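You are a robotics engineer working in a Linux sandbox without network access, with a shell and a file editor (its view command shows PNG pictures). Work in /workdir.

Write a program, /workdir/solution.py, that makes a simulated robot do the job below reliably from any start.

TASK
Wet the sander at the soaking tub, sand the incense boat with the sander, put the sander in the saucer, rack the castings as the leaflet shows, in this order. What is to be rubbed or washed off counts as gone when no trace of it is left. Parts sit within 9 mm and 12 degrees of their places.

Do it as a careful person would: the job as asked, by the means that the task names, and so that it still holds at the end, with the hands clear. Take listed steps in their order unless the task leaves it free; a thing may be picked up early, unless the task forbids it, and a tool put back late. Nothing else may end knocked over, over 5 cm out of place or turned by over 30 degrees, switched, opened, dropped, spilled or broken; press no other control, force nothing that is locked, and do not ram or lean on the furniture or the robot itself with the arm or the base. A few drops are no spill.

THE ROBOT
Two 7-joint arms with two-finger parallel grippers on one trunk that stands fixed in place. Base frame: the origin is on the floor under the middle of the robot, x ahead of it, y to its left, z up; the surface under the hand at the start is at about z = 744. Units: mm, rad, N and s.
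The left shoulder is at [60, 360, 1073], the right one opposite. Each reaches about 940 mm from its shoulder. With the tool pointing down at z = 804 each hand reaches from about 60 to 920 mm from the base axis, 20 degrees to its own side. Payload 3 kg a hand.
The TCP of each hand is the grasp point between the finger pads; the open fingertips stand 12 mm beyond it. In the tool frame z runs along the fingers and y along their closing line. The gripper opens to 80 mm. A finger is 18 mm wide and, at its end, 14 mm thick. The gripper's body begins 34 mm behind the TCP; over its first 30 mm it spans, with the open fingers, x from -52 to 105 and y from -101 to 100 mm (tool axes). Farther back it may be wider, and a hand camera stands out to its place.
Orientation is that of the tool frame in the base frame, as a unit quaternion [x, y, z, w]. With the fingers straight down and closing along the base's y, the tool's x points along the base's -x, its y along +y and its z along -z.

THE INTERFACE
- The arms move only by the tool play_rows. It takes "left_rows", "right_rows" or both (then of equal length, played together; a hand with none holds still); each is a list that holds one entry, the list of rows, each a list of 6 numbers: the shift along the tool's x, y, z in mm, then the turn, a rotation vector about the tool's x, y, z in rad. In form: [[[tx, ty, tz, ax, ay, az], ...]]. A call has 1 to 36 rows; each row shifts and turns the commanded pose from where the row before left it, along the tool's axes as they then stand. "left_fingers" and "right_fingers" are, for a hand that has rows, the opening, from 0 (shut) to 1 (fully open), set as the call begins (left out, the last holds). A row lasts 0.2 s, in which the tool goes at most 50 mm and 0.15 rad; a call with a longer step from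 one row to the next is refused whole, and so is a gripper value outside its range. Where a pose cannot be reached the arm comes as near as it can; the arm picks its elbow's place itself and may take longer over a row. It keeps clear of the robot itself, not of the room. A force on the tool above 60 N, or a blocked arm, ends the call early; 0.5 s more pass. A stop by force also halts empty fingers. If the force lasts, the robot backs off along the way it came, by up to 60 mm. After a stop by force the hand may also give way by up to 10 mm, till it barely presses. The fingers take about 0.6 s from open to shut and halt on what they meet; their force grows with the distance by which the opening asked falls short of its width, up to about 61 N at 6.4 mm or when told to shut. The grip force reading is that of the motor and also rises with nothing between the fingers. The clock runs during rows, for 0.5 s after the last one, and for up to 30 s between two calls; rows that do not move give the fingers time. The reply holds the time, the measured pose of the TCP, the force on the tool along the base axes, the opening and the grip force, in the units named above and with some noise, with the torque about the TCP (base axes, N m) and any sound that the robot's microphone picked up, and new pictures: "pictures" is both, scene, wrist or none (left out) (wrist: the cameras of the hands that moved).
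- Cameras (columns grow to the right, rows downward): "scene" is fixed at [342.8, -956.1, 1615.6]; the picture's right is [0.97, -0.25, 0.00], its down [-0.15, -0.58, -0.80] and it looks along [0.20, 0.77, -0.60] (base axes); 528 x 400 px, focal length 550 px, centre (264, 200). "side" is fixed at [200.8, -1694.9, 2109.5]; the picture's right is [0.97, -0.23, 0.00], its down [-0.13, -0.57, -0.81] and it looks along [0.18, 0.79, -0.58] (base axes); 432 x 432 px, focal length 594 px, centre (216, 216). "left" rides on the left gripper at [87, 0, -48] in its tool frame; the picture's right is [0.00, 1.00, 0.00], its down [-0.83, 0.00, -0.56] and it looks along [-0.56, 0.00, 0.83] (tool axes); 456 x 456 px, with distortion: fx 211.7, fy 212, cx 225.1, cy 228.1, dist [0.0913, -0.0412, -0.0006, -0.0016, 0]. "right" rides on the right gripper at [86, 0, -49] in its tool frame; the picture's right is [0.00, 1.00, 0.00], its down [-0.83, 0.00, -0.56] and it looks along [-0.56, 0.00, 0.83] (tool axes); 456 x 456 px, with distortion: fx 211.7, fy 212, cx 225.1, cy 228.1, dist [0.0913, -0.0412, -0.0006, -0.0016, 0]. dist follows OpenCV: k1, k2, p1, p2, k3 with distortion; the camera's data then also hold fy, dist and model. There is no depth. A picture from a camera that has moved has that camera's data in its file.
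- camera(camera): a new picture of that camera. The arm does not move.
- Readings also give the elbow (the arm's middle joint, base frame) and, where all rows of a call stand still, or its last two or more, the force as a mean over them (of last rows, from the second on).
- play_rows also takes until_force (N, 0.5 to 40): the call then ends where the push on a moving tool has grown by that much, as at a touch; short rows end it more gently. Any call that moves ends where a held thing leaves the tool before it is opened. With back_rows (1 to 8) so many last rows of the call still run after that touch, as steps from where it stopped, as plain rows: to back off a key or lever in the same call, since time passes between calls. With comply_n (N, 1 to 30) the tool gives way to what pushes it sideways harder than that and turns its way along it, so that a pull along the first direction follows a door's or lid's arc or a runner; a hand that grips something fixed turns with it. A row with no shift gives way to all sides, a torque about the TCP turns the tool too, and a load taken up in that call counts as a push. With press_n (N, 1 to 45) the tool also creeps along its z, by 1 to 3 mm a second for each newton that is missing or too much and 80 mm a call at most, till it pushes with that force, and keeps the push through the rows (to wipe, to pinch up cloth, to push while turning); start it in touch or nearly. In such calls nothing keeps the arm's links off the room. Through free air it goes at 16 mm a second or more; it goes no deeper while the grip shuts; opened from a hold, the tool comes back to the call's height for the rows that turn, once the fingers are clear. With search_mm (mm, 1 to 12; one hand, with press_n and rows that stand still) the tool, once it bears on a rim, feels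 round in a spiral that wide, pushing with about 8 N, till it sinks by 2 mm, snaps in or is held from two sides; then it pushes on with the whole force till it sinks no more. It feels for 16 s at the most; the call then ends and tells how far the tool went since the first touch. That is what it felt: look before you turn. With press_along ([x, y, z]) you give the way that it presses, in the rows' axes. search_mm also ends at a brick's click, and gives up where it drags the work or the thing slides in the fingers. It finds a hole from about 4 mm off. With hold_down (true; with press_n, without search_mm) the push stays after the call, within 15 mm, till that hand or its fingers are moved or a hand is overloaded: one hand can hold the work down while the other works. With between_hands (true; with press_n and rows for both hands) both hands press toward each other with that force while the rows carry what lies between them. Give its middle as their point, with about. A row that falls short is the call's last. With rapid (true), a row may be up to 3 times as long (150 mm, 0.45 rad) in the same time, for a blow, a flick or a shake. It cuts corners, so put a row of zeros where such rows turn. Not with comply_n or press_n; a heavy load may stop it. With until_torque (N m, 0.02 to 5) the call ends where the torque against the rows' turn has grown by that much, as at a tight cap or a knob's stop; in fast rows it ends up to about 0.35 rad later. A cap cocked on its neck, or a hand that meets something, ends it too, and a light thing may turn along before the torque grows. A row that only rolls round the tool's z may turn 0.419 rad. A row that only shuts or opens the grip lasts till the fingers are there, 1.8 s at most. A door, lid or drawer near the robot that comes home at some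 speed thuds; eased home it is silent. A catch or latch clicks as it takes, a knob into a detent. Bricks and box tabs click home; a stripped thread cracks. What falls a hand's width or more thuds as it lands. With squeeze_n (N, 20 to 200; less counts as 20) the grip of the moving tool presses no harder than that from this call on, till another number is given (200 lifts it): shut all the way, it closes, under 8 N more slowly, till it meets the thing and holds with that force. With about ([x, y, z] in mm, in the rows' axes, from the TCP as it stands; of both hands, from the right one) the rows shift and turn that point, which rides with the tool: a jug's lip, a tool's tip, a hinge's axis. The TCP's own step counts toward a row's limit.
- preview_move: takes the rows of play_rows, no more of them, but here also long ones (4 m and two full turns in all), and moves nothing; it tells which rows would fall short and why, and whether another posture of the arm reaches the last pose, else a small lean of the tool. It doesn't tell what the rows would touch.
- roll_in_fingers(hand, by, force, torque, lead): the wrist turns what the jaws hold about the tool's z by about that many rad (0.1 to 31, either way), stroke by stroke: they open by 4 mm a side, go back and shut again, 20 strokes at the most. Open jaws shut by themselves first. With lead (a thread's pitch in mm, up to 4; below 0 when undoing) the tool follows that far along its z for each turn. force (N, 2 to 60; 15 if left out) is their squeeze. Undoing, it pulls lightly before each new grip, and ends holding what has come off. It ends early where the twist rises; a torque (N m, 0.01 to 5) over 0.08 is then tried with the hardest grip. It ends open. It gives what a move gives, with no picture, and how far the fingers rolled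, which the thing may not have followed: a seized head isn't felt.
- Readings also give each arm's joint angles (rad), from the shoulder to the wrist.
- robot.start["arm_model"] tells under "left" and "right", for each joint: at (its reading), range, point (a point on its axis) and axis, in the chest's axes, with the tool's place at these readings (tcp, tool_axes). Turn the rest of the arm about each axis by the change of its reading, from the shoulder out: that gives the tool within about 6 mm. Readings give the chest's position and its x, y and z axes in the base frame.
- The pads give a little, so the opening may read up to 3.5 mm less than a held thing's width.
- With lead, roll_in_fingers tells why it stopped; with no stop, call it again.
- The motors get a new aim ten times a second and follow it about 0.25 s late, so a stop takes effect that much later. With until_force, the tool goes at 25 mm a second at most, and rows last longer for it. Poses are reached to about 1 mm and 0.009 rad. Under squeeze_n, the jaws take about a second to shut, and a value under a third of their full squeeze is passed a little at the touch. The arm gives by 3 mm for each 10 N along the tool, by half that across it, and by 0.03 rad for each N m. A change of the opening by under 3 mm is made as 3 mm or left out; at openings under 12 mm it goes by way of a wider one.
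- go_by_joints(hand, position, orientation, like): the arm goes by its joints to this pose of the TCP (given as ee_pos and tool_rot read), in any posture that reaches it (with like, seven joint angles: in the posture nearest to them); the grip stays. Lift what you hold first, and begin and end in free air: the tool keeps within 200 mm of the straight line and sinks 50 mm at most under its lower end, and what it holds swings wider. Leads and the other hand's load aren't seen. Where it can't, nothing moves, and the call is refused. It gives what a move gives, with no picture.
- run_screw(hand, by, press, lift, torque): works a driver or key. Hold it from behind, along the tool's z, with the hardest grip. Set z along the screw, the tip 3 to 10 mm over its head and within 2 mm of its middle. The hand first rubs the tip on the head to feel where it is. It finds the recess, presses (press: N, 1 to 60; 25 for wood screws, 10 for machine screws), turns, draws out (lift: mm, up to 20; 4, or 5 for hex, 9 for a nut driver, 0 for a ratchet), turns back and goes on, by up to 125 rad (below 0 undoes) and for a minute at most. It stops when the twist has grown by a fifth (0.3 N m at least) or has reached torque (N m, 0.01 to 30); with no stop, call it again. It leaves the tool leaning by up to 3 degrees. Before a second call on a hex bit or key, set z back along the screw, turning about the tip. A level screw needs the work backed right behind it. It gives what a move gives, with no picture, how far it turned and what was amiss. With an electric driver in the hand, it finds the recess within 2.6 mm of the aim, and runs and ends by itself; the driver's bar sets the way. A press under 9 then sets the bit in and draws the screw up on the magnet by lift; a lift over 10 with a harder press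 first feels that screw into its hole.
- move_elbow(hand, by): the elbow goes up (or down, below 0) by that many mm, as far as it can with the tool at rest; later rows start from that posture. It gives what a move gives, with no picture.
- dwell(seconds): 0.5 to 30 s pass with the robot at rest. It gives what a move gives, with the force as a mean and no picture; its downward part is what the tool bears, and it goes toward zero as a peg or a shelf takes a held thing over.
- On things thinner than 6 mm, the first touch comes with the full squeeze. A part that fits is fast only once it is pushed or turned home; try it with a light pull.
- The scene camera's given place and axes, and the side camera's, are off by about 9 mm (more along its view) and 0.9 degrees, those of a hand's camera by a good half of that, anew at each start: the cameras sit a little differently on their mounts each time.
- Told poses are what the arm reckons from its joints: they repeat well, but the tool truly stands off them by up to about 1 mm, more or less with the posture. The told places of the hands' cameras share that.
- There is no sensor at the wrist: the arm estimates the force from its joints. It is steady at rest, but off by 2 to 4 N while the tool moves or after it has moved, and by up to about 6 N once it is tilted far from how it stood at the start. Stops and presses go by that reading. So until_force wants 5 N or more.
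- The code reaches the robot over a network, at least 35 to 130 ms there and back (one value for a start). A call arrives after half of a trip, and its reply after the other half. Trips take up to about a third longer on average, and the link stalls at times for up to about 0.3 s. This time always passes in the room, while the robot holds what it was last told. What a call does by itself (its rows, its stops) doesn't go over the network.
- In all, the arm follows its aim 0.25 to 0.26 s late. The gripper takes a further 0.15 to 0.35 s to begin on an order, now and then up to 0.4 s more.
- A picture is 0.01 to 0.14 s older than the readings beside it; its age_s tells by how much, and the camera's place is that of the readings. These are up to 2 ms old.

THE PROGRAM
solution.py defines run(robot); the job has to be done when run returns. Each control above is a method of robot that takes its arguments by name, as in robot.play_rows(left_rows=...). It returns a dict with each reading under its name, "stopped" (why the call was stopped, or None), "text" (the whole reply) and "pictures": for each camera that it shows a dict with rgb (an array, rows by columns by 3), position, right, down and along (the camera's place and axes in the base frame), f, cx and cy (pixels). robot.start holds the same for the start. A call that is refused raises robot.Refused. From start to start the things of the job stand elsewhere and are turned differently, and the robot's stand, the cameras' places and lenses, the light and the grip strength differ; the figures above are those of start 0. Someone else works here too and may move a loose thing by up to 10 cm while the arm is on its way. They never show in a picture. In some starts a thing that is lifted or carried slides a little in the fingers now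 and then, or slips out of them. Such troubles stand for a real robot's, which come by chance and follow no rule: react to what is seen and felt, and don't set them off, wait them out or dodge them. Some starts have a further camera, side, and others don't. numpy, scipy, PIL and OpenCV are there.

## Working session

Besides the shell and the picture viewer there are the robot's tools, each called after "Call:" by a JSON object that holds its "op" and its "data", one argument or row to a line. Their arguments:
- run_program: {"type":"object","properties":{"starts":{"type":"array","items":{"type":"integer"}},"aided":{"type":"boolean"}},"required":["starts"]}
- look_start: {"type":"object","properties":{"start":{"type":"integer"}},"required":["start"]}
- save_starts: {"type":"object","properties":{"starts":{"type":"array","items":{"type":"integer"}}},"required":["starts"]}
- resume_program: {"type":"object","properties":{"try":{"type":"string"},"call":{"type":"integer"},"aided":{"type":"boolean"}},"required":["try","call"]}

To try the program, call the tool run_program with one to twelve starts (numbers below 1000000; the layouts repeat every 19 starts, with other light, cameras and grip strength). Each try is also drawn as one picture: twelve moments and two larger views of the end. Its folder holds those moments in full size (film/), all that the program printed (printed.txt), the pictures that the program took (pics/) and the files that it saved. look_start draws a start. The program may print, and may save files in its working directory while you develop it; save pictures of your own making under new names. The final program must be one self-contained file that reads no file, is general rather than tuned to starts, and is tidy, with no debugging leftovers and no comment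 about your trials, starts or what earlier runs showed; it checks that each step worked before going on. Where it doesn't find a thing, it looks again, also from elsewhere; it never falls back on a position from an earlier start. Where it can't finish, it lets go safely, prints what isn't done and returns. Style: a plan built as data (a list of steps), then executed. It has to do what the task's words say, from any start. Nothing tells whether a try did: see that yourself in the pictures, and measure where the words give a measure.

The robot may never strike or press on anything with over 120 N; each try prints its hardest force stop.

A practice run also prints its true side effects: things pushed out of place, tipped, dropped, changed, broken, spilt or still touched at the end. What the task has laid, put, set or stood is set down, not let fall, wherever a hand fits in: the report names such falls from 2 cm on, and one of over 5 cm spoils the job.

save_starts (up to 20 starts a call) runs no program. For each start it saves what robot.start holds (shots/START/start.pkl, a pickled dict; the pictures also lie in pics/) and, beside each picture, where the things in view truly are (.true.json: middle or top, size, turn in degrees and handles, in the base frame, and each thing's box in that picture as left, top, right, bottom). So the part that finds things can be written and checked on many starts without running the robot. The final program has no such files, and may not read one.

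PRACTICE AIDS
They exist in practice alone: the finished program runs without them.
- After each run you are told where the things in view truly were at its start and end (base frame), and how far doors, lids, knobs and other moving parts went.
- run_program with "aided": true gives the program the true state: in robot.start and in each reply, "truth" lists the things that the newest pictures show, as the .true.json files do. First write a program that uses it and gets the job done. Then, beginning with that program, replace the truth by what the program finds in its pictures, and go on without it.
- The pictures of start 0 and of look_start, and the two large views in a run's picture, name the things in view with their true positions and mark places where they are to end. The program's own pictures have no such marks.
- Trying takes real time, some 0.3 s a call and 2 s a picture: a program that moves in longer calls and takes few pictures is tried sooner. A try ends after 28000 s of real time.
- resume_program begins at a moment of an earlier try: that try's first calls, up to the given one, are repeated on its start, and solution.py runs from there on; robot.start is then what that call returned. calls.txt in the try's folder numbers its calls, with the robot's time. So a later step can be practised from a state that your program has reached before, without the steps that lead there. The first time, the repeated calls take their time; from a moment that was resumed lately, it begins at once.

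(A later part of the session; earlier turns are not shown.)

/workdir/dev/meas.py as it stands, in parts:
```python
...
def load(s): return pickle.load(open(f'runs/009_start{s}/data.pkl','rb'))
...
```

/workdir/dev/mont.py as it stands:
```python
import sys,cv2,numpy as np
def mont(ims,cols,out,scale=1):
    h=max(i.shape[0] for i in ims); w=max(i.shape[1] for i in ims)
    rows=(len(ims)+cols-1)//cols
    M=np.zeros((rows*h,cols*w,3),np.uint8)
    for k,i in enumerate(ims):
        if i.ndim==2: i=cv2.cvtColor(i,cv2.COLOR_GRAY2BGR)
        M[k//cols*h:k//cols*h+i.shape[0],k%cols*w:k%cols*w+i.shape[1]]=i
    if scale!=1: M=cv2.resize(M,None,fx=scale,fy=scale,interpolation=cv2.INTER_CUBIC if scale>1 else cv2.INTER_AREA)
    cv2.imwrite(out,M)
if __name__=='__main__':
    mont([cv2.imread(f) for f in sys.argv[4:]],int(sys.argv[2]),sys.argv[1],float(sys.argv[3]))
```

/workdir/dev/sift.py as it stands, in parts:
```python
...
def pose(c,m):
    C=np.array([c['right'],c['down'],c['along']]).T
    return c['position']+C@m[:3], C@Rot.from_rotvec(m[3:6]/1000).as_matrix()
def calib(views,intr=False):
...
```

View /workdir/view/m1.png

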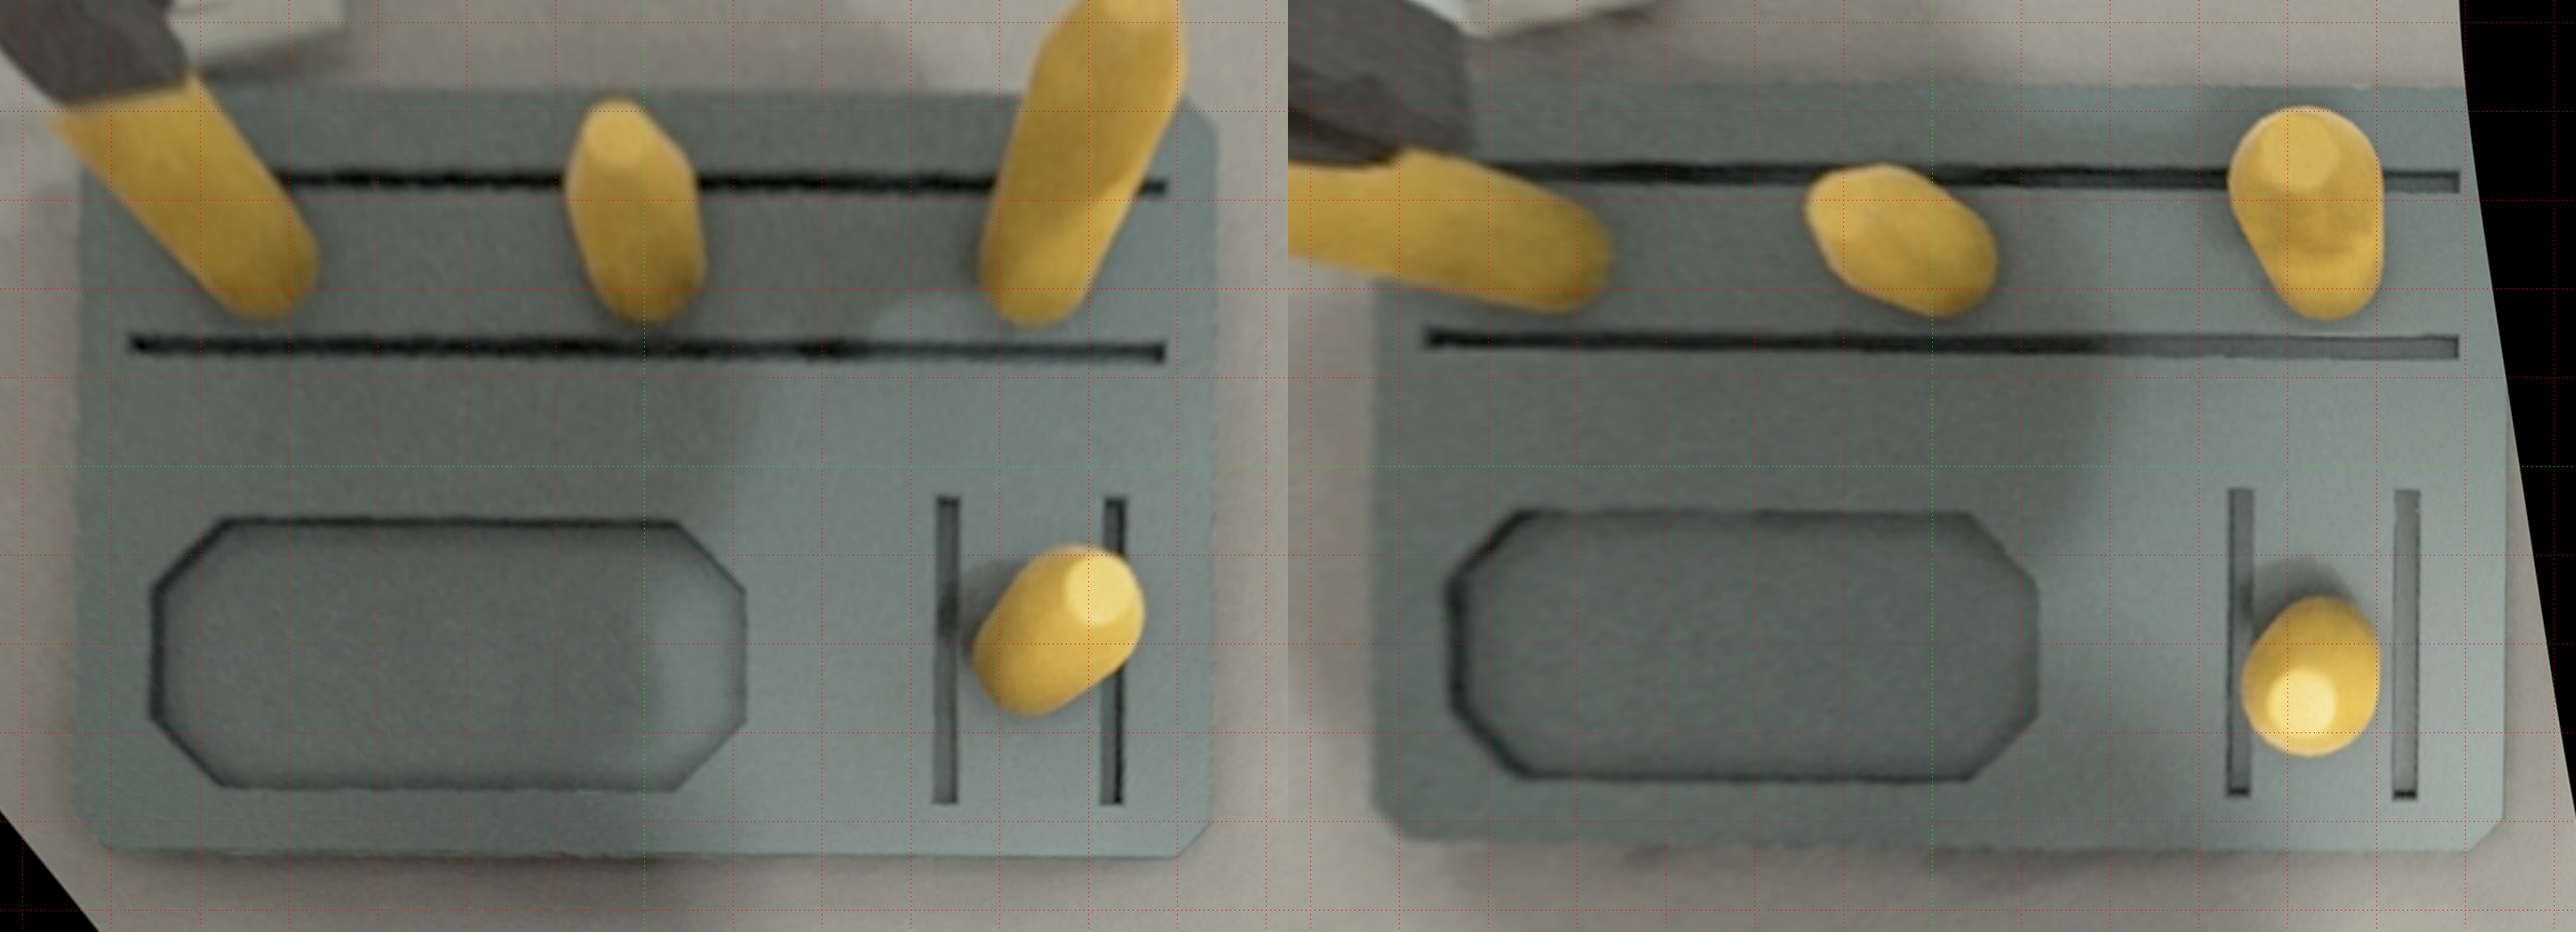

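View /workdir/view/m2.png

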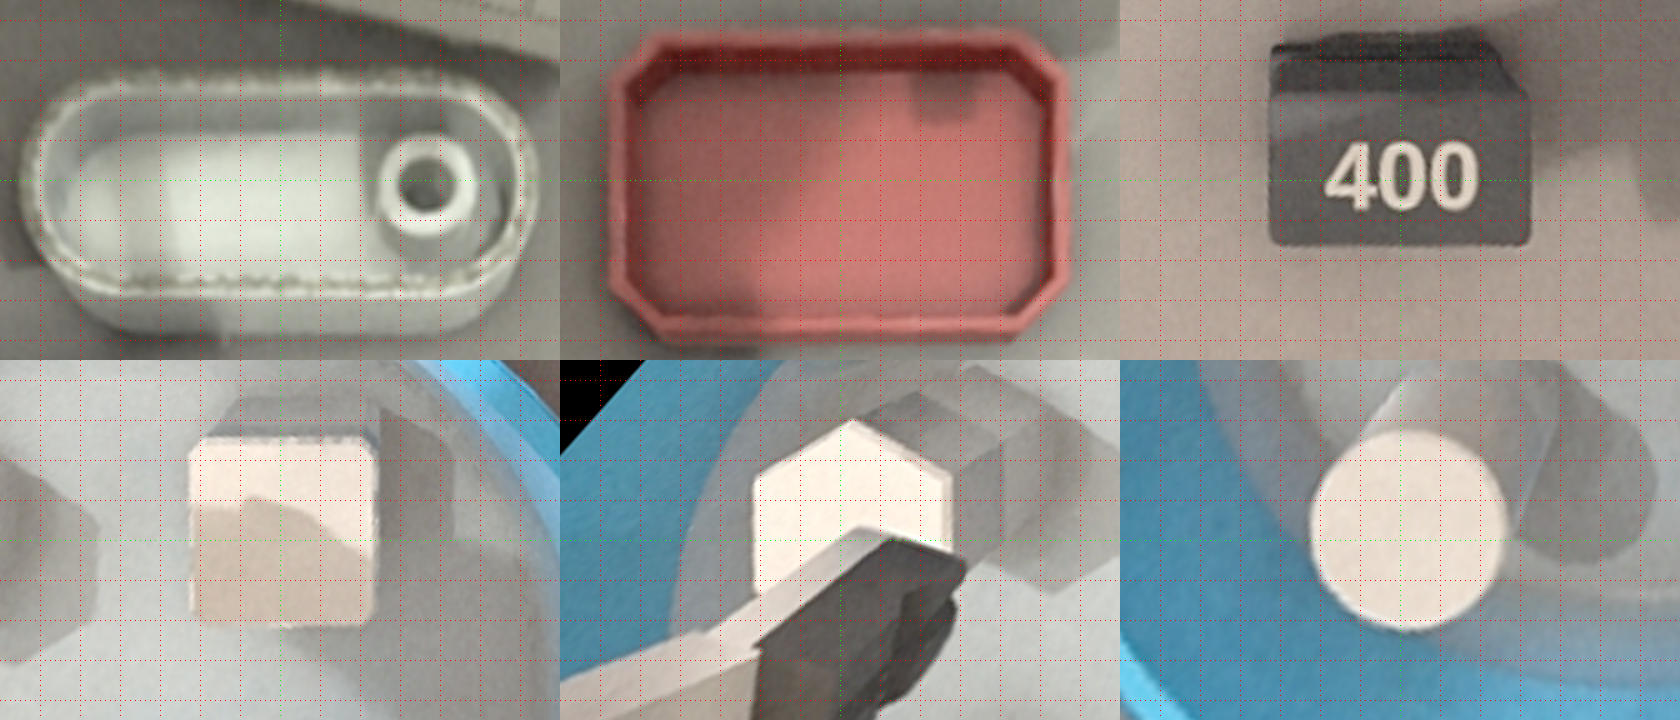

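```bash
mkdir -p /workdir/src; cd /workdir; cat > src/a_head.py <<'E'
"""Wet-sand the incense boat, put the sander away and rack the castings.

The hand cameras are calibrated on the spot and every thing is located by fitting its outline
to their pictures.  Grasps and paths are chosen against a height map of what was found.
Lengths are in mm, angles in rad; a pose is a 4 x 4 matrix in the base frame.
"""
import itertools
import math
from collections import namedtuple

import cv2
import numpy as np
from scipy.optimize import least_squares
from scipy.spatial import ConvexHull
from scipy.spatial.transform import Rotation

PI = math.pi
DEG = PI / 180
UP = np.array([0.0, 0.0, 1.0])
HANDS = ("left", "right")


class Setback(Exception):
    """Something did not go as planned; the step looks again and starts over."""


# ---------------------------------------------------------------- poses

def pose(x=0.0, y=0.0, z=0.0, yaw=0.0):
    c, s = math.cos(yaw), math.sin(yaw)
    return np.array([[c, -s, 0, x], [s, c, 0, y], [0, 0, 1, z], [0, 0, 0, 1.0]])


def turned(rx=0.0, ry=0.0, rz=0.0):
    out = np.eye(4)
    out[:3, :3] = cv2.Rodrigues(np.array([rx, ry, rz], float))[0]
    return out


def inverse(frame):
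    return np.linalg.inv(frame)


def apply(frame, points):
    return points @ np.swapaxes(frame[..., :3, :3], -1, -2) + frame[..., None, :3, 3]


def raised(frame, by):
    return pose(z=by) @ frame


def nudged(frame, step):
    """The pose shifted by step[:3] and turned about its own origin by step[3:]."""
    out = turned(*step[3:]) @ frame
    out[:3, 3] = frame[:3, 3] + step[:3]
    return out


def yaw_of(frame):
    return math.atan2(frame[1, 0] - frame[0, 1], frame[0, 0] + frame[1, 1])


def tilt_of(frame):
    return math.acos(np.clip(frame[2, 2], -1, 1))


def wrap(angle, period=2 * PI):
    return (angle + period / 2) % period - period / 2


def unit(vectors):
    return vectors / (np.linalg.norm(vectors, axis=-1, keepdims=True) + 1e-12)


def apart(a, b):
    """Distance and angle between two poses."""
    angle = math.acos(np.clip(((a[:3, :3] * b[:3, :3]).sum() - 1) / 2, -1, 1))
    return float(np.linalg.norm(a[:3, 3] - b[:3, 3])), angle


E
cat > src/b_shapes.py <<'E'
# ---------------------------------------------------------------- shapes

# How the inside of an outline differs from its outside: lighter, redder, yellower.
LIGHT, DARK, ANY = (1.0, 0.0, 0.0), (-1.0, 0.0, 0.0), (0.0, 0.0, 0.0)
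RED, YELLOW, BLUE, SLATE = (0.0, 0.6, 0.15), (0.0, 0.15, 0.45), (0.0, -0.25, -0.3), (-0.3, -1.2, -0.6)

Solid = namedtuple("Solid", "points planes cue")
Loop = namedtuple("Loop", "points normal cue")
Shape = namedtuple("Shape", "solids loops symmetry height")


def disc(radius, z, x=0.0, y=0.0, sides=24, stretch=1.0):
    a = PI / 2 + np.arange(sides) * 2 * PI / sides
    return np.c_[x + radius * np.cos(a), y + stretch * radius * np.sin(a), np.full(sides, z)]


def oblong(length, width, z, cut=0.0, x=0.0, y=0.0):
    a, b = length / 2, width / 2
    half = [(a, b - cut), (a - cut, b), (cut - a, b), (-a, b - cut)] if cut else [(a, b), (-a, b)]
    return np.array([(x + s * u, y + s * v, z) for s in (1, -1) for u, v in half])


def stadium(reach, radius, z):
    a = np.linspace(-PI / 2, PI / 2, 11)
    end = np.c_[reach + radius * np.cos(a), radius * np.sin(a), np.full(len(a), z)]
    return np.vstack([end, end * [-1, -1, 1]])


def solid(cue, *outlines):
    """The convex body around some outlines."""
    points = np.vstack(outlines)
    return Solid(points, np.unique(ConvexHull(points).equations.round(3), axis=0), cue)


def loop(cue, points):
    """A flat outline, seen from the side from which it runs anticlockwise."""
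    return Loop(points, unit(np.cross(points, np.roll(points, -1, 0)).sum(0)), cue)


def pot(outline, height, symmetry):
    """A pot that stands mouth down; outline(inset, z) is its cross-section."""
    body = solid(LIGHT, outline(0, 0), outline(0, height - 2), outline(1.5, height))
    loops = [loop(LIGHT, outline(1, height)), loop(LIGHT, outline(0, 0)[::-1]), loop(DARK, outline(6, 0)[::-1])]
    return Shape([body], loops, symmetry, height)


def on_leaflet(points):
    return apply(pose(0, -95, 2) @ turned(rx=62 * DEG) @ pose(0, 148.5), points)


TUB_RADIUS, TUB_FLOOR, WATER = 151, 4, 32
DECK, POCKET_FLOOR, SAUCER_FLOOR = 16, 12, 3.5
POCKET = (-45.5, -42)
PEGS = [(-88, 47, 72), (88, 47, 72), (0, 47, 48), (88, -42, 58)]
BOAT_REACH, BOAT_RADIUS, BOAT_WALL = 37, 28, 5.5

SHAPES = {
    "tub": Shape([solid(BLUE, disc(118, 0, sides=48), disc(TUB_RADIUS, 80, sides=48), disc(150, 83, sides=48))],
                 [loop(ANY, disc(144, 83, sides=48))], 0, 83),
    "saucer": Shape([solid(RED, oblong(116, 76, 0, 12), oblong(116, 76, 16, 12))],
                    [loop(DARK, oblong(107, 67, 16, 9.5))], 2, 16),
    "drainer": Shape(
        [solid(SLATE, oblong(260, 175, 0, 8), oblong(260, 175, DECK, 8))]
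        + [solid(YELLOW, disc(13, DECK, x, y, 16), disc(13, top - 13, x, y, 16), disc(6, top, x, y, 16))
           for x, y, top in PEGS],
        [loop(DARK, oblong(238, 5.5, DECK, y=y)) for y in (28, 66)]
        + [loop(DARK, oblong(5.5, 70, DECK, x=x, y=-42)) for x in (69, 107)]
        + [loop(DARK, oblong(137, 63, DECK, 17, *POCKET))], 1, 72),
    "leaflet": Shape([solid(LIGHT, on_leaflet(oblong(420, 297, 0)), on_leaflet(oblong(420, 297, -2)))],
                     [loop(DARK, on_leaflet(oblong(134, 90, 0, 4, 126, -82)))], 1, 265),
    "sander": Shape(
        [solid(DARK, oblong(70, 42, 0, 1), oblong(70, 42, 9, 1), oblong(68, 41, 37, 2), oblong(64, 37, 40, 2))],
        [loop(LIGHT, np.array([(-6, -7.5, 40), (-6, 9, 40), (-10, 9, 40), (-18.5, -2, 40), (-18.5, -4.5, 40),
                               (-10, -4.5, 40), (-10, -7.5, 40)]))]
        + [loop(LIGHT, disc(5.8, 40, x, 0.5, 10, 1.5)) for x in (1.5, 13.7)], 1, 40),
    "boat": Shape([solid(ANY, stadium(BOAT_REACH, BOAT_RADIUS, 0), stadium(BOAT_REACH, BOAT_RADIUS, 20))],
                  [loop(LIGHT, stadium(BOAT_REACH, BOAT_RADIUS, 20)),
                   loop(DARK, stadium(BOAT_REACH, BOAT_RADIUS - BOAT_WALL, 20)),
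                   loop(LIGHT, disc(12.5, 18, BOAT_REACH, sides=20)),
                   loop(DARK, disc(7, 18, BOAT_REACH, sides=14))], 1, 20),
    "taper pot": pot(lambda inset, z: disc(25 - inset, z), 68, 0),
    "cube pot": pot(lambda inset, z: oblong(48 - 2 * inset, 48 - 2 * inset, z, 3.5), 44, 4),
    "six-sided pot": pot(lambda inset, z: disc((25 - inset) / math.cos(PI / 6), z, sides=6), 54, 6),
}
SHAPES["second taper pot"] = SHAPES["taper pot"]
POTS = ("taper pot", "second taper pot", "cube pot", "six-sided pot")
HOLLOW = ("tub", "saucer")


def block(xs, ys, zs):
    return np.array(list(itertools.product(xs, ys, zs)), float)


def finger_parts(opening):
    """Corner points of the fingers' convex parts, in the tool frame."""
    w = opening / 2
    parts = [block((-9, 9), (w, w + 14.5), (12, -7)),
             np.vstack([block((-9, 9), (w + 4, w + 15), (-7,)), block((-10.5, 10.5), (w + 8, w + 26), (-24,))]),
             block((-10.5, 10.5), (w + 2, w + 26), (-24, -34))]
    return parts + [part * [1, -1, 1] for part in parts]


BACK_BOX_X, BACK_BOX_Z = 53, 47
HAND_PARTS = [
    np.vstack([block((-19, 19), (-96, 96), (-34,)), block((-27, 27), (-104, 104), (-100,))]),
    block((-BACK_BOX_X, -20), (-17, 17), (-BACK_BOX_Z, -83)),
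    apply(pose(95, 0, -61) @ turned(ry=-34 * DEG), block((-14, 14), (-14, 14), (14, -14))),
    apply(pose(55, 0, -82) @ turned(ry=-22 * DEG), block((-32, 32), (-6, 6), (6, -6))),
    block((-44, 44), (-90, 90), (-105, -150)),
]


E
cat > src/c_vision.py <<'E'
# ---------------------------------------------------------------- pictures

class View:
    """One picture of a hand camera.  `mount` is the camera's error (mm, mrad), shared by its views."""

    def __init__(self, picture, mount, tool, opening):
        self.rgb, self.mount, self.tool = picture["rgb"], mount, tool
        self.told = np.eye(4)
        self.told[:3] = np.array([picture[k] for k in ("right", "down", "along", "position")], float).T
        self.focal = np.array([picture["f"], picture.get("fy", picture["f"])])
        self.centre = np.array([picture["cx"], picture["cy"]])
        self.dist = np.array(picture.get("dist", np.zeros(5)), float)
        r, g, b = np.log(cv2.GaussianBlur(self.rgb.astype(np.float32), (0, 0), 0.7) + 20).transpose(2, 0, 1)
        self.colour = np.dstack([0.3 * r + 0.55 * g + 0.15 * b, r - g, (r + g) / 2 - b])
        self.open = np.zeros(self.rgb.shape[:2], np.uint8)
        self.open[4:-4, 4:-4] = 1
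        self.cover([apply(tool, part) for part in finger_parts(opening)])
        self.cover([apply(tool, block((-19, 19), (-55, 55), (-34, -45)))])

    def camera(self):
        return self.told @ pose(*self.mount[:3]) @ turned(*self.mount[3:] / 1000)

    def to_pixels(self, local):
        xy = np.clip(local[..., :2] / np.maximum(local[..., 2:], 1.0), -1.35, 1.35)
        x, y = xy[..., 0], xy[..., 1]
        k1, k2, p1, p2, k3 = self.dist
        r2 = np.minimum(x * x + y * y, 2.6)
        gain = 1 + r2 * (k1 + r2 * (k2 + r2 * k3))
        bent = np.stack([x * gain + 2 * p1 * x * y + p2 * (r2 + 2 * x * x),
                         y * gain + 2 * p2 * x * y + p1 * (r2 + 2 * y * y)], -1)
        return bent * self.focal + self.centre

    def project(self, points):
        return self.to_pixels(apply(inverse(self.camera()), points))

    def directions(self, pixels):
        """Unit rays through some pixels, in the camera's frame."""
        matrix = np.array([[self.focal[0], 0, self.centre[0]], [0, self.focal[1], self.centre[1]], [0, 0, 1]])
        flat = cv2.undistortPoints(pixels[:, None].astype(float), matrix, self.dist)[:, 0]
        return unit(np.c_[flat, np.ones(len(flat))])

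    def cover(self, parts):
        """Ignores the pixels behind these convex parts."""
        for points in parts:
            outline = cv2.convexHull(self.project(points).round().astype(np.int32))
            cv2.fillConvexPoly(self.open, outline, 0)
            cv2.polylines(self.open, [outline], True, 0, 7)

    def shows(self, pixels):
        columns, rows = np.moveaxis(pixels.round().astype(int), -1, 0)
        return self.open[rows.clip(0, self.open.shape[0] - 1), columns.clip(0, self.open.shape[1] - 1)] > 0

    def sample(self, pixels):
        return cv2.remap(self.colour, pixels.astype(np.float32), None, cv2.INTER_LINEAR,
                         borderMode=cv2.BORDER_REPLICATE)


def mount_from_features(views):
    """The mount error that best explains the features which one camera's views have in common."""
    sift = cv2.SIFT_create(contrastThreshold=0.015)
    found = []
    for view in views:
        keys, codes = sift.detectAndCompute(cv2.cvtColor(view.rgb, cv2.COLOR_RGB2GRAY), view.open)
        if len(keys) > 1:
            found.append((view, view.directions(np.array([k.pt for k in keys]) - 0.25), codes))
    pairs = [(a.told, b.told, rays_a[m.queryIdx], rays_b[m.trainIdx])
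             for (a, rays_a, codes_a), (b, rays_b, codes_b) in itertools.combinations(found, 2)
             for m, second in cv2.BFMatcher().knnMatch(codes_a, codes_b, k=2)
             if m.distance < 0.75 * second.distance and rays_a[m.queryIdx] @ rays_b[m.trainIdx] < 0.9995]
    if len(pairs) < 30:
        raise Setback("too few features to calibrate a hand camera")
    told_a, told_b, rays_a, rays_b = map(np.array, zip(*pairs))

    def misses(mount):
        error = pose(*mount[:3]) @ turned(*mount[3:] / 1000)
        a, b = told_a @ error, told_b @ error
        r, s = np.einsum("nij,nj->ni", a[:, :3, :3], rays_a), np.einsum("nij,nj->ni", b[:, :3, :3], rays_b)
        m, n = np.cross(b[:, :3, 3] - a[:, :3, 3], r), np.cross(b[:, :3, 3] - a[:, :3, 3], s)
        pixels = views[0].focal[0] * (m * s).sum(1) / np.sqrt((m * m).sum(1) + (n * n).sum(1) + 1e-9)
        return np.r_[pixels, mount / 40]

    mount = np.zeros(6)
    for scale in (6, 2, 0.5):
        mount = least_squares(misses, mount, loss="cauchy", f_scale=scale).x
    return mount


# ---------------------------------------------------------------- outlines in pictures

Edges = namedtuple("Edges", "points along cues")
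Match = namedtuple("Match", "view points normals pixels offsets strengths share")


def edges_of(shape, frame, eye, spacing):
    """Points on the outlines that show from `eye`; seen from there, the inside is on their left."""
    outlines = []
    for body in shape.solids:
        points = apply(frame, body.points)
        ahead = unit(points.mean(0) - eye)
        right = unit(np.cross(ahead, [0.6, 0.8, 0.01]))
        flat = (points - eye) @ np.c_[right, np.cross(right, ahead)] / np.maximum((points - eye) @ ahead, 1)[:, None]
        order = cv2.convexHull((flat / np.abs(flat).max()).astype(np.float32), returnPoints=False)[:, 0]
        outlines.append((points[order], body.cue))
    for ring in shape.loops:
        points = apply(frame, ring.points)
        if frame[:3, :3] @ ring.normal @ unit(eye - points.mean(0)) > 0.15:
            outlines.append((points, ring.cue))
    parts = []
    for points, cue in outlines:
        sides = np.roll(points, -1, 0) - points
        ends = np.r_[0, np.cumsum(np.linalg.norm(sides, axis=1))]
        count = max(8, int(ends[-1] / spacing))
        at = np.interp((np.arange(count) + 0.5) * ends[-1] / count, ends, np.arange(len(ends)))
        side = at.astype(int)
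        parts.append((points[side] + (at - side)[:, None] * sides[side], unit(sides[side]), np.tile(cue, (count, 1))))
    return Edges(*map(np.vstack, zip(*parts)))


def span_of(shape):
    return float(np.linalg.norm(np.ptp(shape.solids[0].points, axis=0)))


def hidden(points, eye, screens):
    """Which points lie behind one of the (solid, pose) screens."""
    out = np.zeros(len(points), bool)
    for body, frame in screens:
        local = apply(inverse(frame), np.vstack([points, eye])) @ body.planes[:, :3].T + body.planes[:, 3] + 0.8
        start, change = local[:-1], local[-1] - local[:-1]
        cross = -start / np.where(np.abs(change) < 1e-6, 1e-6, change)
        enter = np.where(change < 0, cross, 0).max(1).clip(0, None)
        out |= enter < np.where(change >= 0, cross, 1).min(1).clip(None, 1)
    return out


def contrast(slopes, cues):
    """How strongly colour slopes (last axis) speak for edges with these cues."""
    signed = (slopes * cues).sum(-1)
    plain = np.sqrt(slopes[..., 0] ** 2 + 0.3 * (slopes[..., 1] ** 2 + slopes[..., 2] ** 2))
    grey = (cues[..., 1] == 0) & (cues[..., 2] == 0)
    return np.maximum(signed, plain * np.where(grey, np.where(cues[..., 0] == 0, 1.0, 0.2), 0.0))


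def match_edges(view, shape, frame, slack, hide=None):
    """Looks up to `slack` mm to both sides of the outline for the edges in the picture."""
    eye = view.camera()[:3, 3]
    edges = edges_of(shape, frame, eye, np.clip(span_of(shape) / 35, 3, 12))
    pixels = view.project(edges.points)
    seen = view.shows(pixels)
    if len(shape.solids) > 1:
        seen &= ~hidden(edges.points, eye, [(body, frame) for body in shape.solids[1:]])
    if hide is not None:
        seen &= ~hide(edges.points, eye)
    if seen.sum() < 6:
        return None
    points, along, cues, pixels = edges.points[seen], edges.along[seen], edges.cues[seen], pixels[seen]
    tangents = unit(view.project(points + along) - pixels)
    normals = np.c_[tangents[:, 1], -tangents[:, 0]]
    window = np.maximum(slack * view.focal[0] / np.linalg.norm(points - eye, axis=1), 1.5)[:, None]
    steps = np.arange(-math.ceil(window.max()) - 2, math.ceil(window.max()) + 2.1, 0.5)
    lines = pixels[:, None] + steps[:, None] * normals[:, None]
    before, on, after = (view.sample(lines + side * tangents[:, None]) for side in (-1.5, 0, 1.5))
    profile = (before + on + after) / 3
    strength = contrast(profile[:, 2:] - profile[:, :-2], cues[:, None])
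    sideways = (after - before)[:, 1:-1] / 3
    straight = strength > 1.5 * np.maximum(contrast(sideways, cues[:, None]), contrast(-sideways, cues[:, None]))
    left, mid, right = strength[:, :-2], strength[:, 1:-1], strength[:, 2:]
    offsets = steps[2:-2] + 0.25 * (right - left) / np.maximum(2 * mid - left - right, 1e-6)
    sure = mid ** 2 / (mid ** 2 + 0.02 ** 2) * ((mid >= left) & (mid > right) & straight[:, 1:-1])
    merit = sure * mid ** 0.3 * np.exp(-(steps[2:-2] / window) ** 2) * (np.abs(steps[2:-2]) <= window + 0.5)
    rows, best = np.arange(len(points)), merit.argmax(1)
    strengths = sure[rows, best] * (merit[rows, best] > 0)
    return Match(view, points, normals, pixels, np.where(strengths > 0, offsets[rows, best], 0), strengths, seen.mean())


def pull_of(match, slack):
    """For each matched point: pixels across its edge per mm of shift, and a robust weight."""
    slopes = np.stack([((match.view.project(match.points + 0.1 * axis) - match.pixels) * match.normals).sum(1) / 0.1
                       for axis in np.eye(3)], 1)
    scale = np.maximum(0.4 * slack * np.linalg.norm(slopes, axis=1), 0.7)
    return slopes, match.strengths / (1 + (match.offsets / scale) ** 2) / (1 + 0.25 * (slopes ** 2).sum(1))


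def agreement(matches):
    """Share of the outline's points that lie on an edge in the pictures, from 0 to 1."""
    if not matches or max(m.share for m in matches) < 0.2:
        return 0.0
    hits = []
    for m in matches:
        per_mm = m.view.focal[0] / np.linalg.norm(m.points - m.view.told[:3, 3], axis=1)
        hits.append(m.strengths * np.exp(-(m.offsets / np.maximum(1.5, 1.5 * per_mm)) ** 4))
    return float(np.concatenate(hits).sum() / (sum(map(len, hits)) + 4))


FLAT = np.diag([30, 30, 0, 0, 0, 0.5])
LOOSE = np.diag([30, 30, 10, 0.2, 0.2, 0.5])


def fit(views, shape, frame, freedom=FLAT, slacks=(6, 4, 3, 2, 1.5), hide=None):
    """Draws a pose onto the edges in the views.  The columns of `freedom` are the ways it may move."""
    gone = np.zeros(freedom.shape[1])
    for slack in slacks:
        normal, pull = np.eye(len(gone)), -gone
        for match in filter(None, (match_edges(view, shape, frame, slack, hide) for view in views)):
            slopes, weights = pull_of(match, slack)
            rows = np.c_[slopes, np.cross(match.points - frame[:3, 3], slopes)] @ freedom
            normal, pull = normal + rows.T * weights @ rows, pull + rows.T @ (weights * match.offsets)
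        step = np.linalg.solve(normal, pull)
        gone, frame = gone + step, nudged(frame, freedom @ step)
    return frame, agreement(list(filter(None, (match_edges(view, shape, frame, 1.5, hide) for view in views))))


def scan(view, shape, rest, low, high, count):
    """The likeliest poses of a thing that rests like `rest`, at any turn, between two corners."""
    span = span_of(shape)
    cell = 2.0 if span < 200 else 3.0 if span < 400 else 5.0
    pad = int(span / 2 / cell) + 20
    columns, rows = (int(n) for n in (np.subtract(high, low) / (2 * cell)) + 1)
    xs, ys = np.meshgrid(low[0] + cell * np.arange(-pad, 2 * columns + pad),
                         low[1] + cell * np.arange(-pad, 2 * rows + pad))
    planes, maps = {}, {}

    def evidence(level, cue, sector):
        if level not in planes:
            pixels = view.project(np.dstack([xs, ys, np.full(xs.shape, rest[2, 3] + level * 2 * cell)]))
            flat = cv2.GaussianBlur(view.sample(pixels), (0, 0), 0.6)
            planes[level] = (cv2.Sobel(flat, -1, 1, 0) / 8, cv2.Sobel(flat, -1, 0, 1) / 8, view.shows(pixels))
        if (level, cue) not in maps:
            weights = np.float32(cue if any(cue) else LIGHT)
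            dx, dy = planes[level][0] @ weights, planes[level][1] @ weights
            size = np.sqrt(dx * dx + dy * dy + 0.015 ** 2)
            maps[level, cue] = (dx / size, dy / size)
        if (level, cue, sector) not in maps:
            dx, dy = maps[level, cue]
            facing = dx * math.cos(sector * PI / 12) + dy * math.sin(sector * PI / 12)
            facing = np.square(np.square(np.maximum(facing, 0) if any(cue) else facing))
            maps[level, cue, sector] = np.where(planes[level][2], cv2.dilate((facing * 100).astype(np.uint8), None), 35)
        return maps[level, cue, sector]

    upright = rest[2, 2] > 0.99
    period = 2 * PI / max(shape.symmetry, 1) if upright else 2 * PI
    yaws = [0.0] if upright and not shape.symmetry else np.arange(0, period, 5 * cell / span)
    edges = edges_of(shape, rest, rest[:3, 3] + 1500 * UP, span / 14)
    levels = np.round((edges.points[:, 2] - rest[2, 3]) / (2 * cell)).astype(int)
    best, best_yaw = np.zeros((rows, columns), np.uint16), np.zeros((rows, columns))
    for yaw in yaws:
        cells = np.round(apply(pose(yaw=yaw), edges.points)[:, :2] / cell).astype(int) + pad
        sectors = np.round((np.arctan2(edges.along[:, 1], edges.along[:, 0]) + yaw + PI / 2) * 12 / PI).astype(int)
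        total = np.zeros((rows, columns), np.uint16)
        for (i, j), level, cue, sector in zip(cells, levels, edges.cues.tolist(), sectors % 24):
            total += evidence(level, tuple(cue), sector)[j:j + 2 * rows:2, i:i + 2 * columns:2]
        best_yaw[total > best] = yaw
        best = np.maximum(best, total)
    found = []
    for _ in range(count):
        j, i = np.unravel_index(best.argmax(), best.shape)
        found.append(pose(low[0] + 2 * cell * i, low[1] + 2 * cell * j, 0, best_yaw[j, i]) @ rest)
        cv2.circle(best, (int(i), int(j)), 3, 0, -1)
    return found


def adjust(views, places, hiders, slack):
    """One joint step for the camera mounts, the things' places and the height that they share."""
    mounts = list({id(view.mount): view.mount for view in views}.values())
    size = 6 * len(mounts) + 3 * len(places) + 1
    normal, pull = np.eye(size) * 0.2, np.zeros(size)
    for view, (k, (name, frame)) in itertools.product(views, enumerate(places.items())):
        match = match_edges(view, SHAPES[name], frame, slack, hiders[name])
        if match is None or match.strengths.mean() < 0.4:
            continue
        slopes, weights = pull_of(match, slack)
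        camera = view.camera()
        m, t = 6 * [mount is view.mount for mount in mounts].index(True), 6 * len(mounts) + 3 * k
        rows = np.zeros((len(slopes), size))
        rows[:, m:m + 3] = -slopes @ view.told[:3, :3]
        rows[:, m + 3:m + 6] = -np.cross(match.points - camera[:3, 3], slopes) @ camera[:3, :3] / 1000
        rows[:, t:t + 2], rows[:, -1] = slopes[:, :2], slopes[:, 2]
        rows[:, t + 2] = np.cross(match.points - frame[:3, 3], slopes)[:, 2] / 100
        normal, pull = normal + rows.T * weights @ rows, pull + rows.T @ (weights * match.offsets)
    step = np.linalg.solve(normal, pull)
    for m, mount in enumerate(mounts):
        mount += step[6 * m:6 * m + 6]
    for name, (dx, dy, turn) in zip(list(places), step[6 * len(mounts):-1].reshape(-1, 3)):
        places[name] = nudged(places[name], np.array([dx, dy, step[-1], 0, 0, turn / 100]))
    return step[-1]


E
cat > dev/lib.py <<'E'
import sys,pickle,glob,time
sys.path.insert(0,'/workdir/dev')
exec(compile(''.join(open(f).read() for f in sorted(glob.glob('/workdir/src/*.py'))),'/workdir/solution.py','exec'))
from mont import mont
np.set_printoptions(precision=2,suppress=True,linewidth=170)
NAMES={'soaking tub':'tub','incense boat':'boat','peg drainer':'drainer','drainer leaflet':'leaflet'}
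def true_places(tr):
    out={}
    for t in tr:
        n=NAMES.get(t['name'],t['name'])
        if 'centre' not in t or n not in SHAPES: continue
        if n in out: n='second taper pot'
        out[n]=pose(*t['centre'][:2],t['foot_top_z'][0],t['yaw']*DEG)
    return out
def tool_of(read,h):
    T=np.eye(4); T[:3,:3]=Rotation.from_quat(read[h+'_tool_rot']).as_matrix(); T[:3,3]=read[h+'_ee_pos']; return T
def overlay(view,places,k=2,hiders=None):
    im=cv2.resize(view.rgb[...,::-1],None,fx=k,fy=k,interpolation=cv2.INTER_CUBIC)
    for n,f in places.items():
        m=match_edges(view,SHAPES[n],f,1.5,hiders[n] if hiders else None)
        if m is None: continue
        for p,o,s in zip(m.pixels,m.offsets,m.strengths):
            q=((p+.5)*k-.5)*16
            cv2.circle(im,(int(q[0]),int(q[1])),12 if k<3 else 18,(0,255,0) if s>.5 and abs(o)<1.5 else (0,0,255),-1,cv2.LINE_AA,4)
    return im
def dataset(s,mounts=None):
    D=pickle.load(open(f'/workdir/runs/009_start{s}/data.pkl','rb'))
    M=mounts or {h:np.zeros(6) for h in HANDS}
    def mk():
        V=[]
        for v in D['views']:
            w=View(v['pic'],M[v['hand']],tool_of(v['read'],v['hand']),80); w.hand=v['hand']; w.tag=v['tag']; V.append(w)
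        return V
    V=mk()
    if not mounts:
        for h in HANDS: M[h][:]=mount_from_features([v for v in V if v.hand==h][:5])
        V=mk()
    return V,M,true_places(D['start']['truth'])
def hider(places,name,T):
    def hide(points,eye):
        out=hidden(points,eye,[(b,f) for n,f in places.items() if n!=name and n not in HOLLOW for b in SHAPES[n].solids])
        if name in POTS: out|=points[:,2]<T+WATER+2
        elif name!='tub': out|=hidden(points,eye,[(SHAPES['tub'].solids[0],places['tub'])])
        return out
    return hide
E
cat > dev/t1.py <<'E'
from lib import *
store={}
for s in (1,3,4,6,12,16):
    t=time.time(); V,M,P=dataset(s); P0=dict(P); T=P['tub'][2,3]; L=P.pop('leaflet',None); M0={h:M[h].copy() for h in M}
    t1=time.time()
    H={n:hider(P,n,T) for n in P}
    for slack in (5,4,3,2,1.5,1.5): adjust(V,P,H,slack)
    print(s,'dz',round(P['tub'][2,3]-T,2),[M[h]-M0[h] for h in HANDS],round(t1-t,1),round(time.time()-t1,1))
    print('   ',*[f"{n[:6]} {(P[n]-P0[n])[:2,3]} {wrap(yaw_of(P[n])-yaw_of(P0[n]))/DEG*(SHAPES[n].symmetry>0):.1f} {fit(V,SHAPES[n],P[n],slacks=(),hide=H[n])[1]:.2f};" for n in P])
    if L is not None: P['leaflet']=L
    store[s]=(M,P)
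    if s==16: mont([overlay(V[i],P,2) for i in (5,8,12,17)],2,'view/m1.png')
pickle.dump(store,open('dev/adj.pkl','wb'))
E
python3 dev/t1.py
```

```text
1 dz 0.82 [array([ 0.06,  0.63,  0.18,  1.89, -0.82, -0.78]), array([ 0.97,  0.13, -0.45, -0.64, -0.81,  0.32])] 0.6 1.7
    sander [-0.39  0.18] 0.5 0.72; tub [ 1.05 -0.69] -0.0 0.52; boat [-0.52  0.48] -0.1 0.79; draine [0.05 0.14] -0.5 0.77; taper  [ 0.46 -0.37] -0.0 0.77; second [0.69 0.23] 0.0 0.79; cube p [0.2  0.16] -0.6 0.81; six-si [ 0.07 -0.39] -0.6 0.79; saucer [-0.13  0.75] -0.2 0.78;
3 dz 0.58 [array([-0.2 , -0.39,  0.4 , -1.07,  0.21,  2.38]), array([-1.06,  0.39, -0.95,  0.84,  2.54,  1.61])] 0.5 1.8
    sander [ 0.37 -0.73] 0.1 0.73; tub [ 0.02 -0.89] 0.0 0.56; boat [-1.63 -0.69] -0.3 0.76; draine [ 0.82 -0.53] 0.4 0.76; taper  [-0.21 -1.32] 0.0 0.78; second [-0.49 -0.2 ] 0.0 0.81; cube p [-0.65 -0.76] -0.0 0.81; six-si [-0.07 -0.73] -0.3 0.79; saucer [ 0.24 -0.16] 0.4 0.72;
4 dz 0.92 [array([ 0.65,  1.04,  0.91,  2.36, -2.68,  1.  ]), array([-0.92, -0.15, -1.01, -0.1 ,  3.89, -2.86])] 0.5 1.9
    sander [1.47 0.79] 0.7 0.75; tub [ 0.77 -0.56] -0.0 0.54; boat [ 0.54 -0.42] -0.1 0.79; draine [ 0.81 -1.03] -0.5 0.80; taper  [1.19 0.1 ] 0.0 0.73; second [ 1.4  -0.01] 0.0 0.82; cube p [ 0.51 -0.04] -0.5 0.81; six-si [0.19 0.13] 0.0 0.71; saucer [1.22 0.16] -0.4 0.73;
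6 dz -0.02 [array([  0.13,   1.22,  -0.77,   2.38,   4.15, -12.3 ]), array([-0.16, -0.65, -0.47, -2.35,  0.65, -0.86])] 0.5 1.9
    sander [-0.34 -0.5 ] -0.6 0.74; tub [ 0.48 -0.1 ] -0.0 0.53; boat [-1.52  0.17] 0.9 0.82; draine [ 0.07 -0.05] 0.2 0.81; taper  [-0.46 -0.01] -0.0 0.81; second [0.1  0.09] 0.0 0.82; cube p [0.08 0.7 ] -0.2 0.75; six-si [-0.57  0.47] -0.7 0.76; saucer [0.2  0.05] 0.2 0.81;
12 dz -0.49 [array([-1.92,  1.08,  2.45,  4.29,  2.63,  4.24]), array([-0.71, -0.38, -0.53, -1.48,  2.05, -1.66])] 0.5 1.9
    sander [-0.13 -0.01] -0.4 0.73; tub [0.74 0.46] -0.0 0.55; boat [-0.55  0.13] 0.1 0.73; draine [0.29 0.05] -0.1 0.81; taper  [0.23 0.45] -0.0 0.79; second [1.   0.99] 0.0 0.77; cube p [0.31 0.48] -0.4 0.79; six-si [0.33 0.95] -0.4 0.80; saucer [-0.1  -0.22] -0.3 0.78;
16 dz -0.03 [array([-0.11,  0.56, -1.46,  0.66, -0.76,  2.01]), array([-0.77, -1.13,  0.12, -1.98,  3.49,  0.19])] 0.6 1.9
    sander [-0.12 -0.35] 0.3 0.73; tub [-0.49  0.46] -0.0 0.54; boat [-1.42  0.38] 0.8 0.76; draine [ 0.8  -0.48] -0.5 0.82; taper  [-1.07  0.67] 0.0 0.81; second [-0.28  0.55] -0.0 0.82; cube p [-0.87 -0.22] 0.3 0.80; six-si [-0.69  0.3 ] -0.2 0.79; saucer [0.58 0.21] 0.4 0.76;
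```

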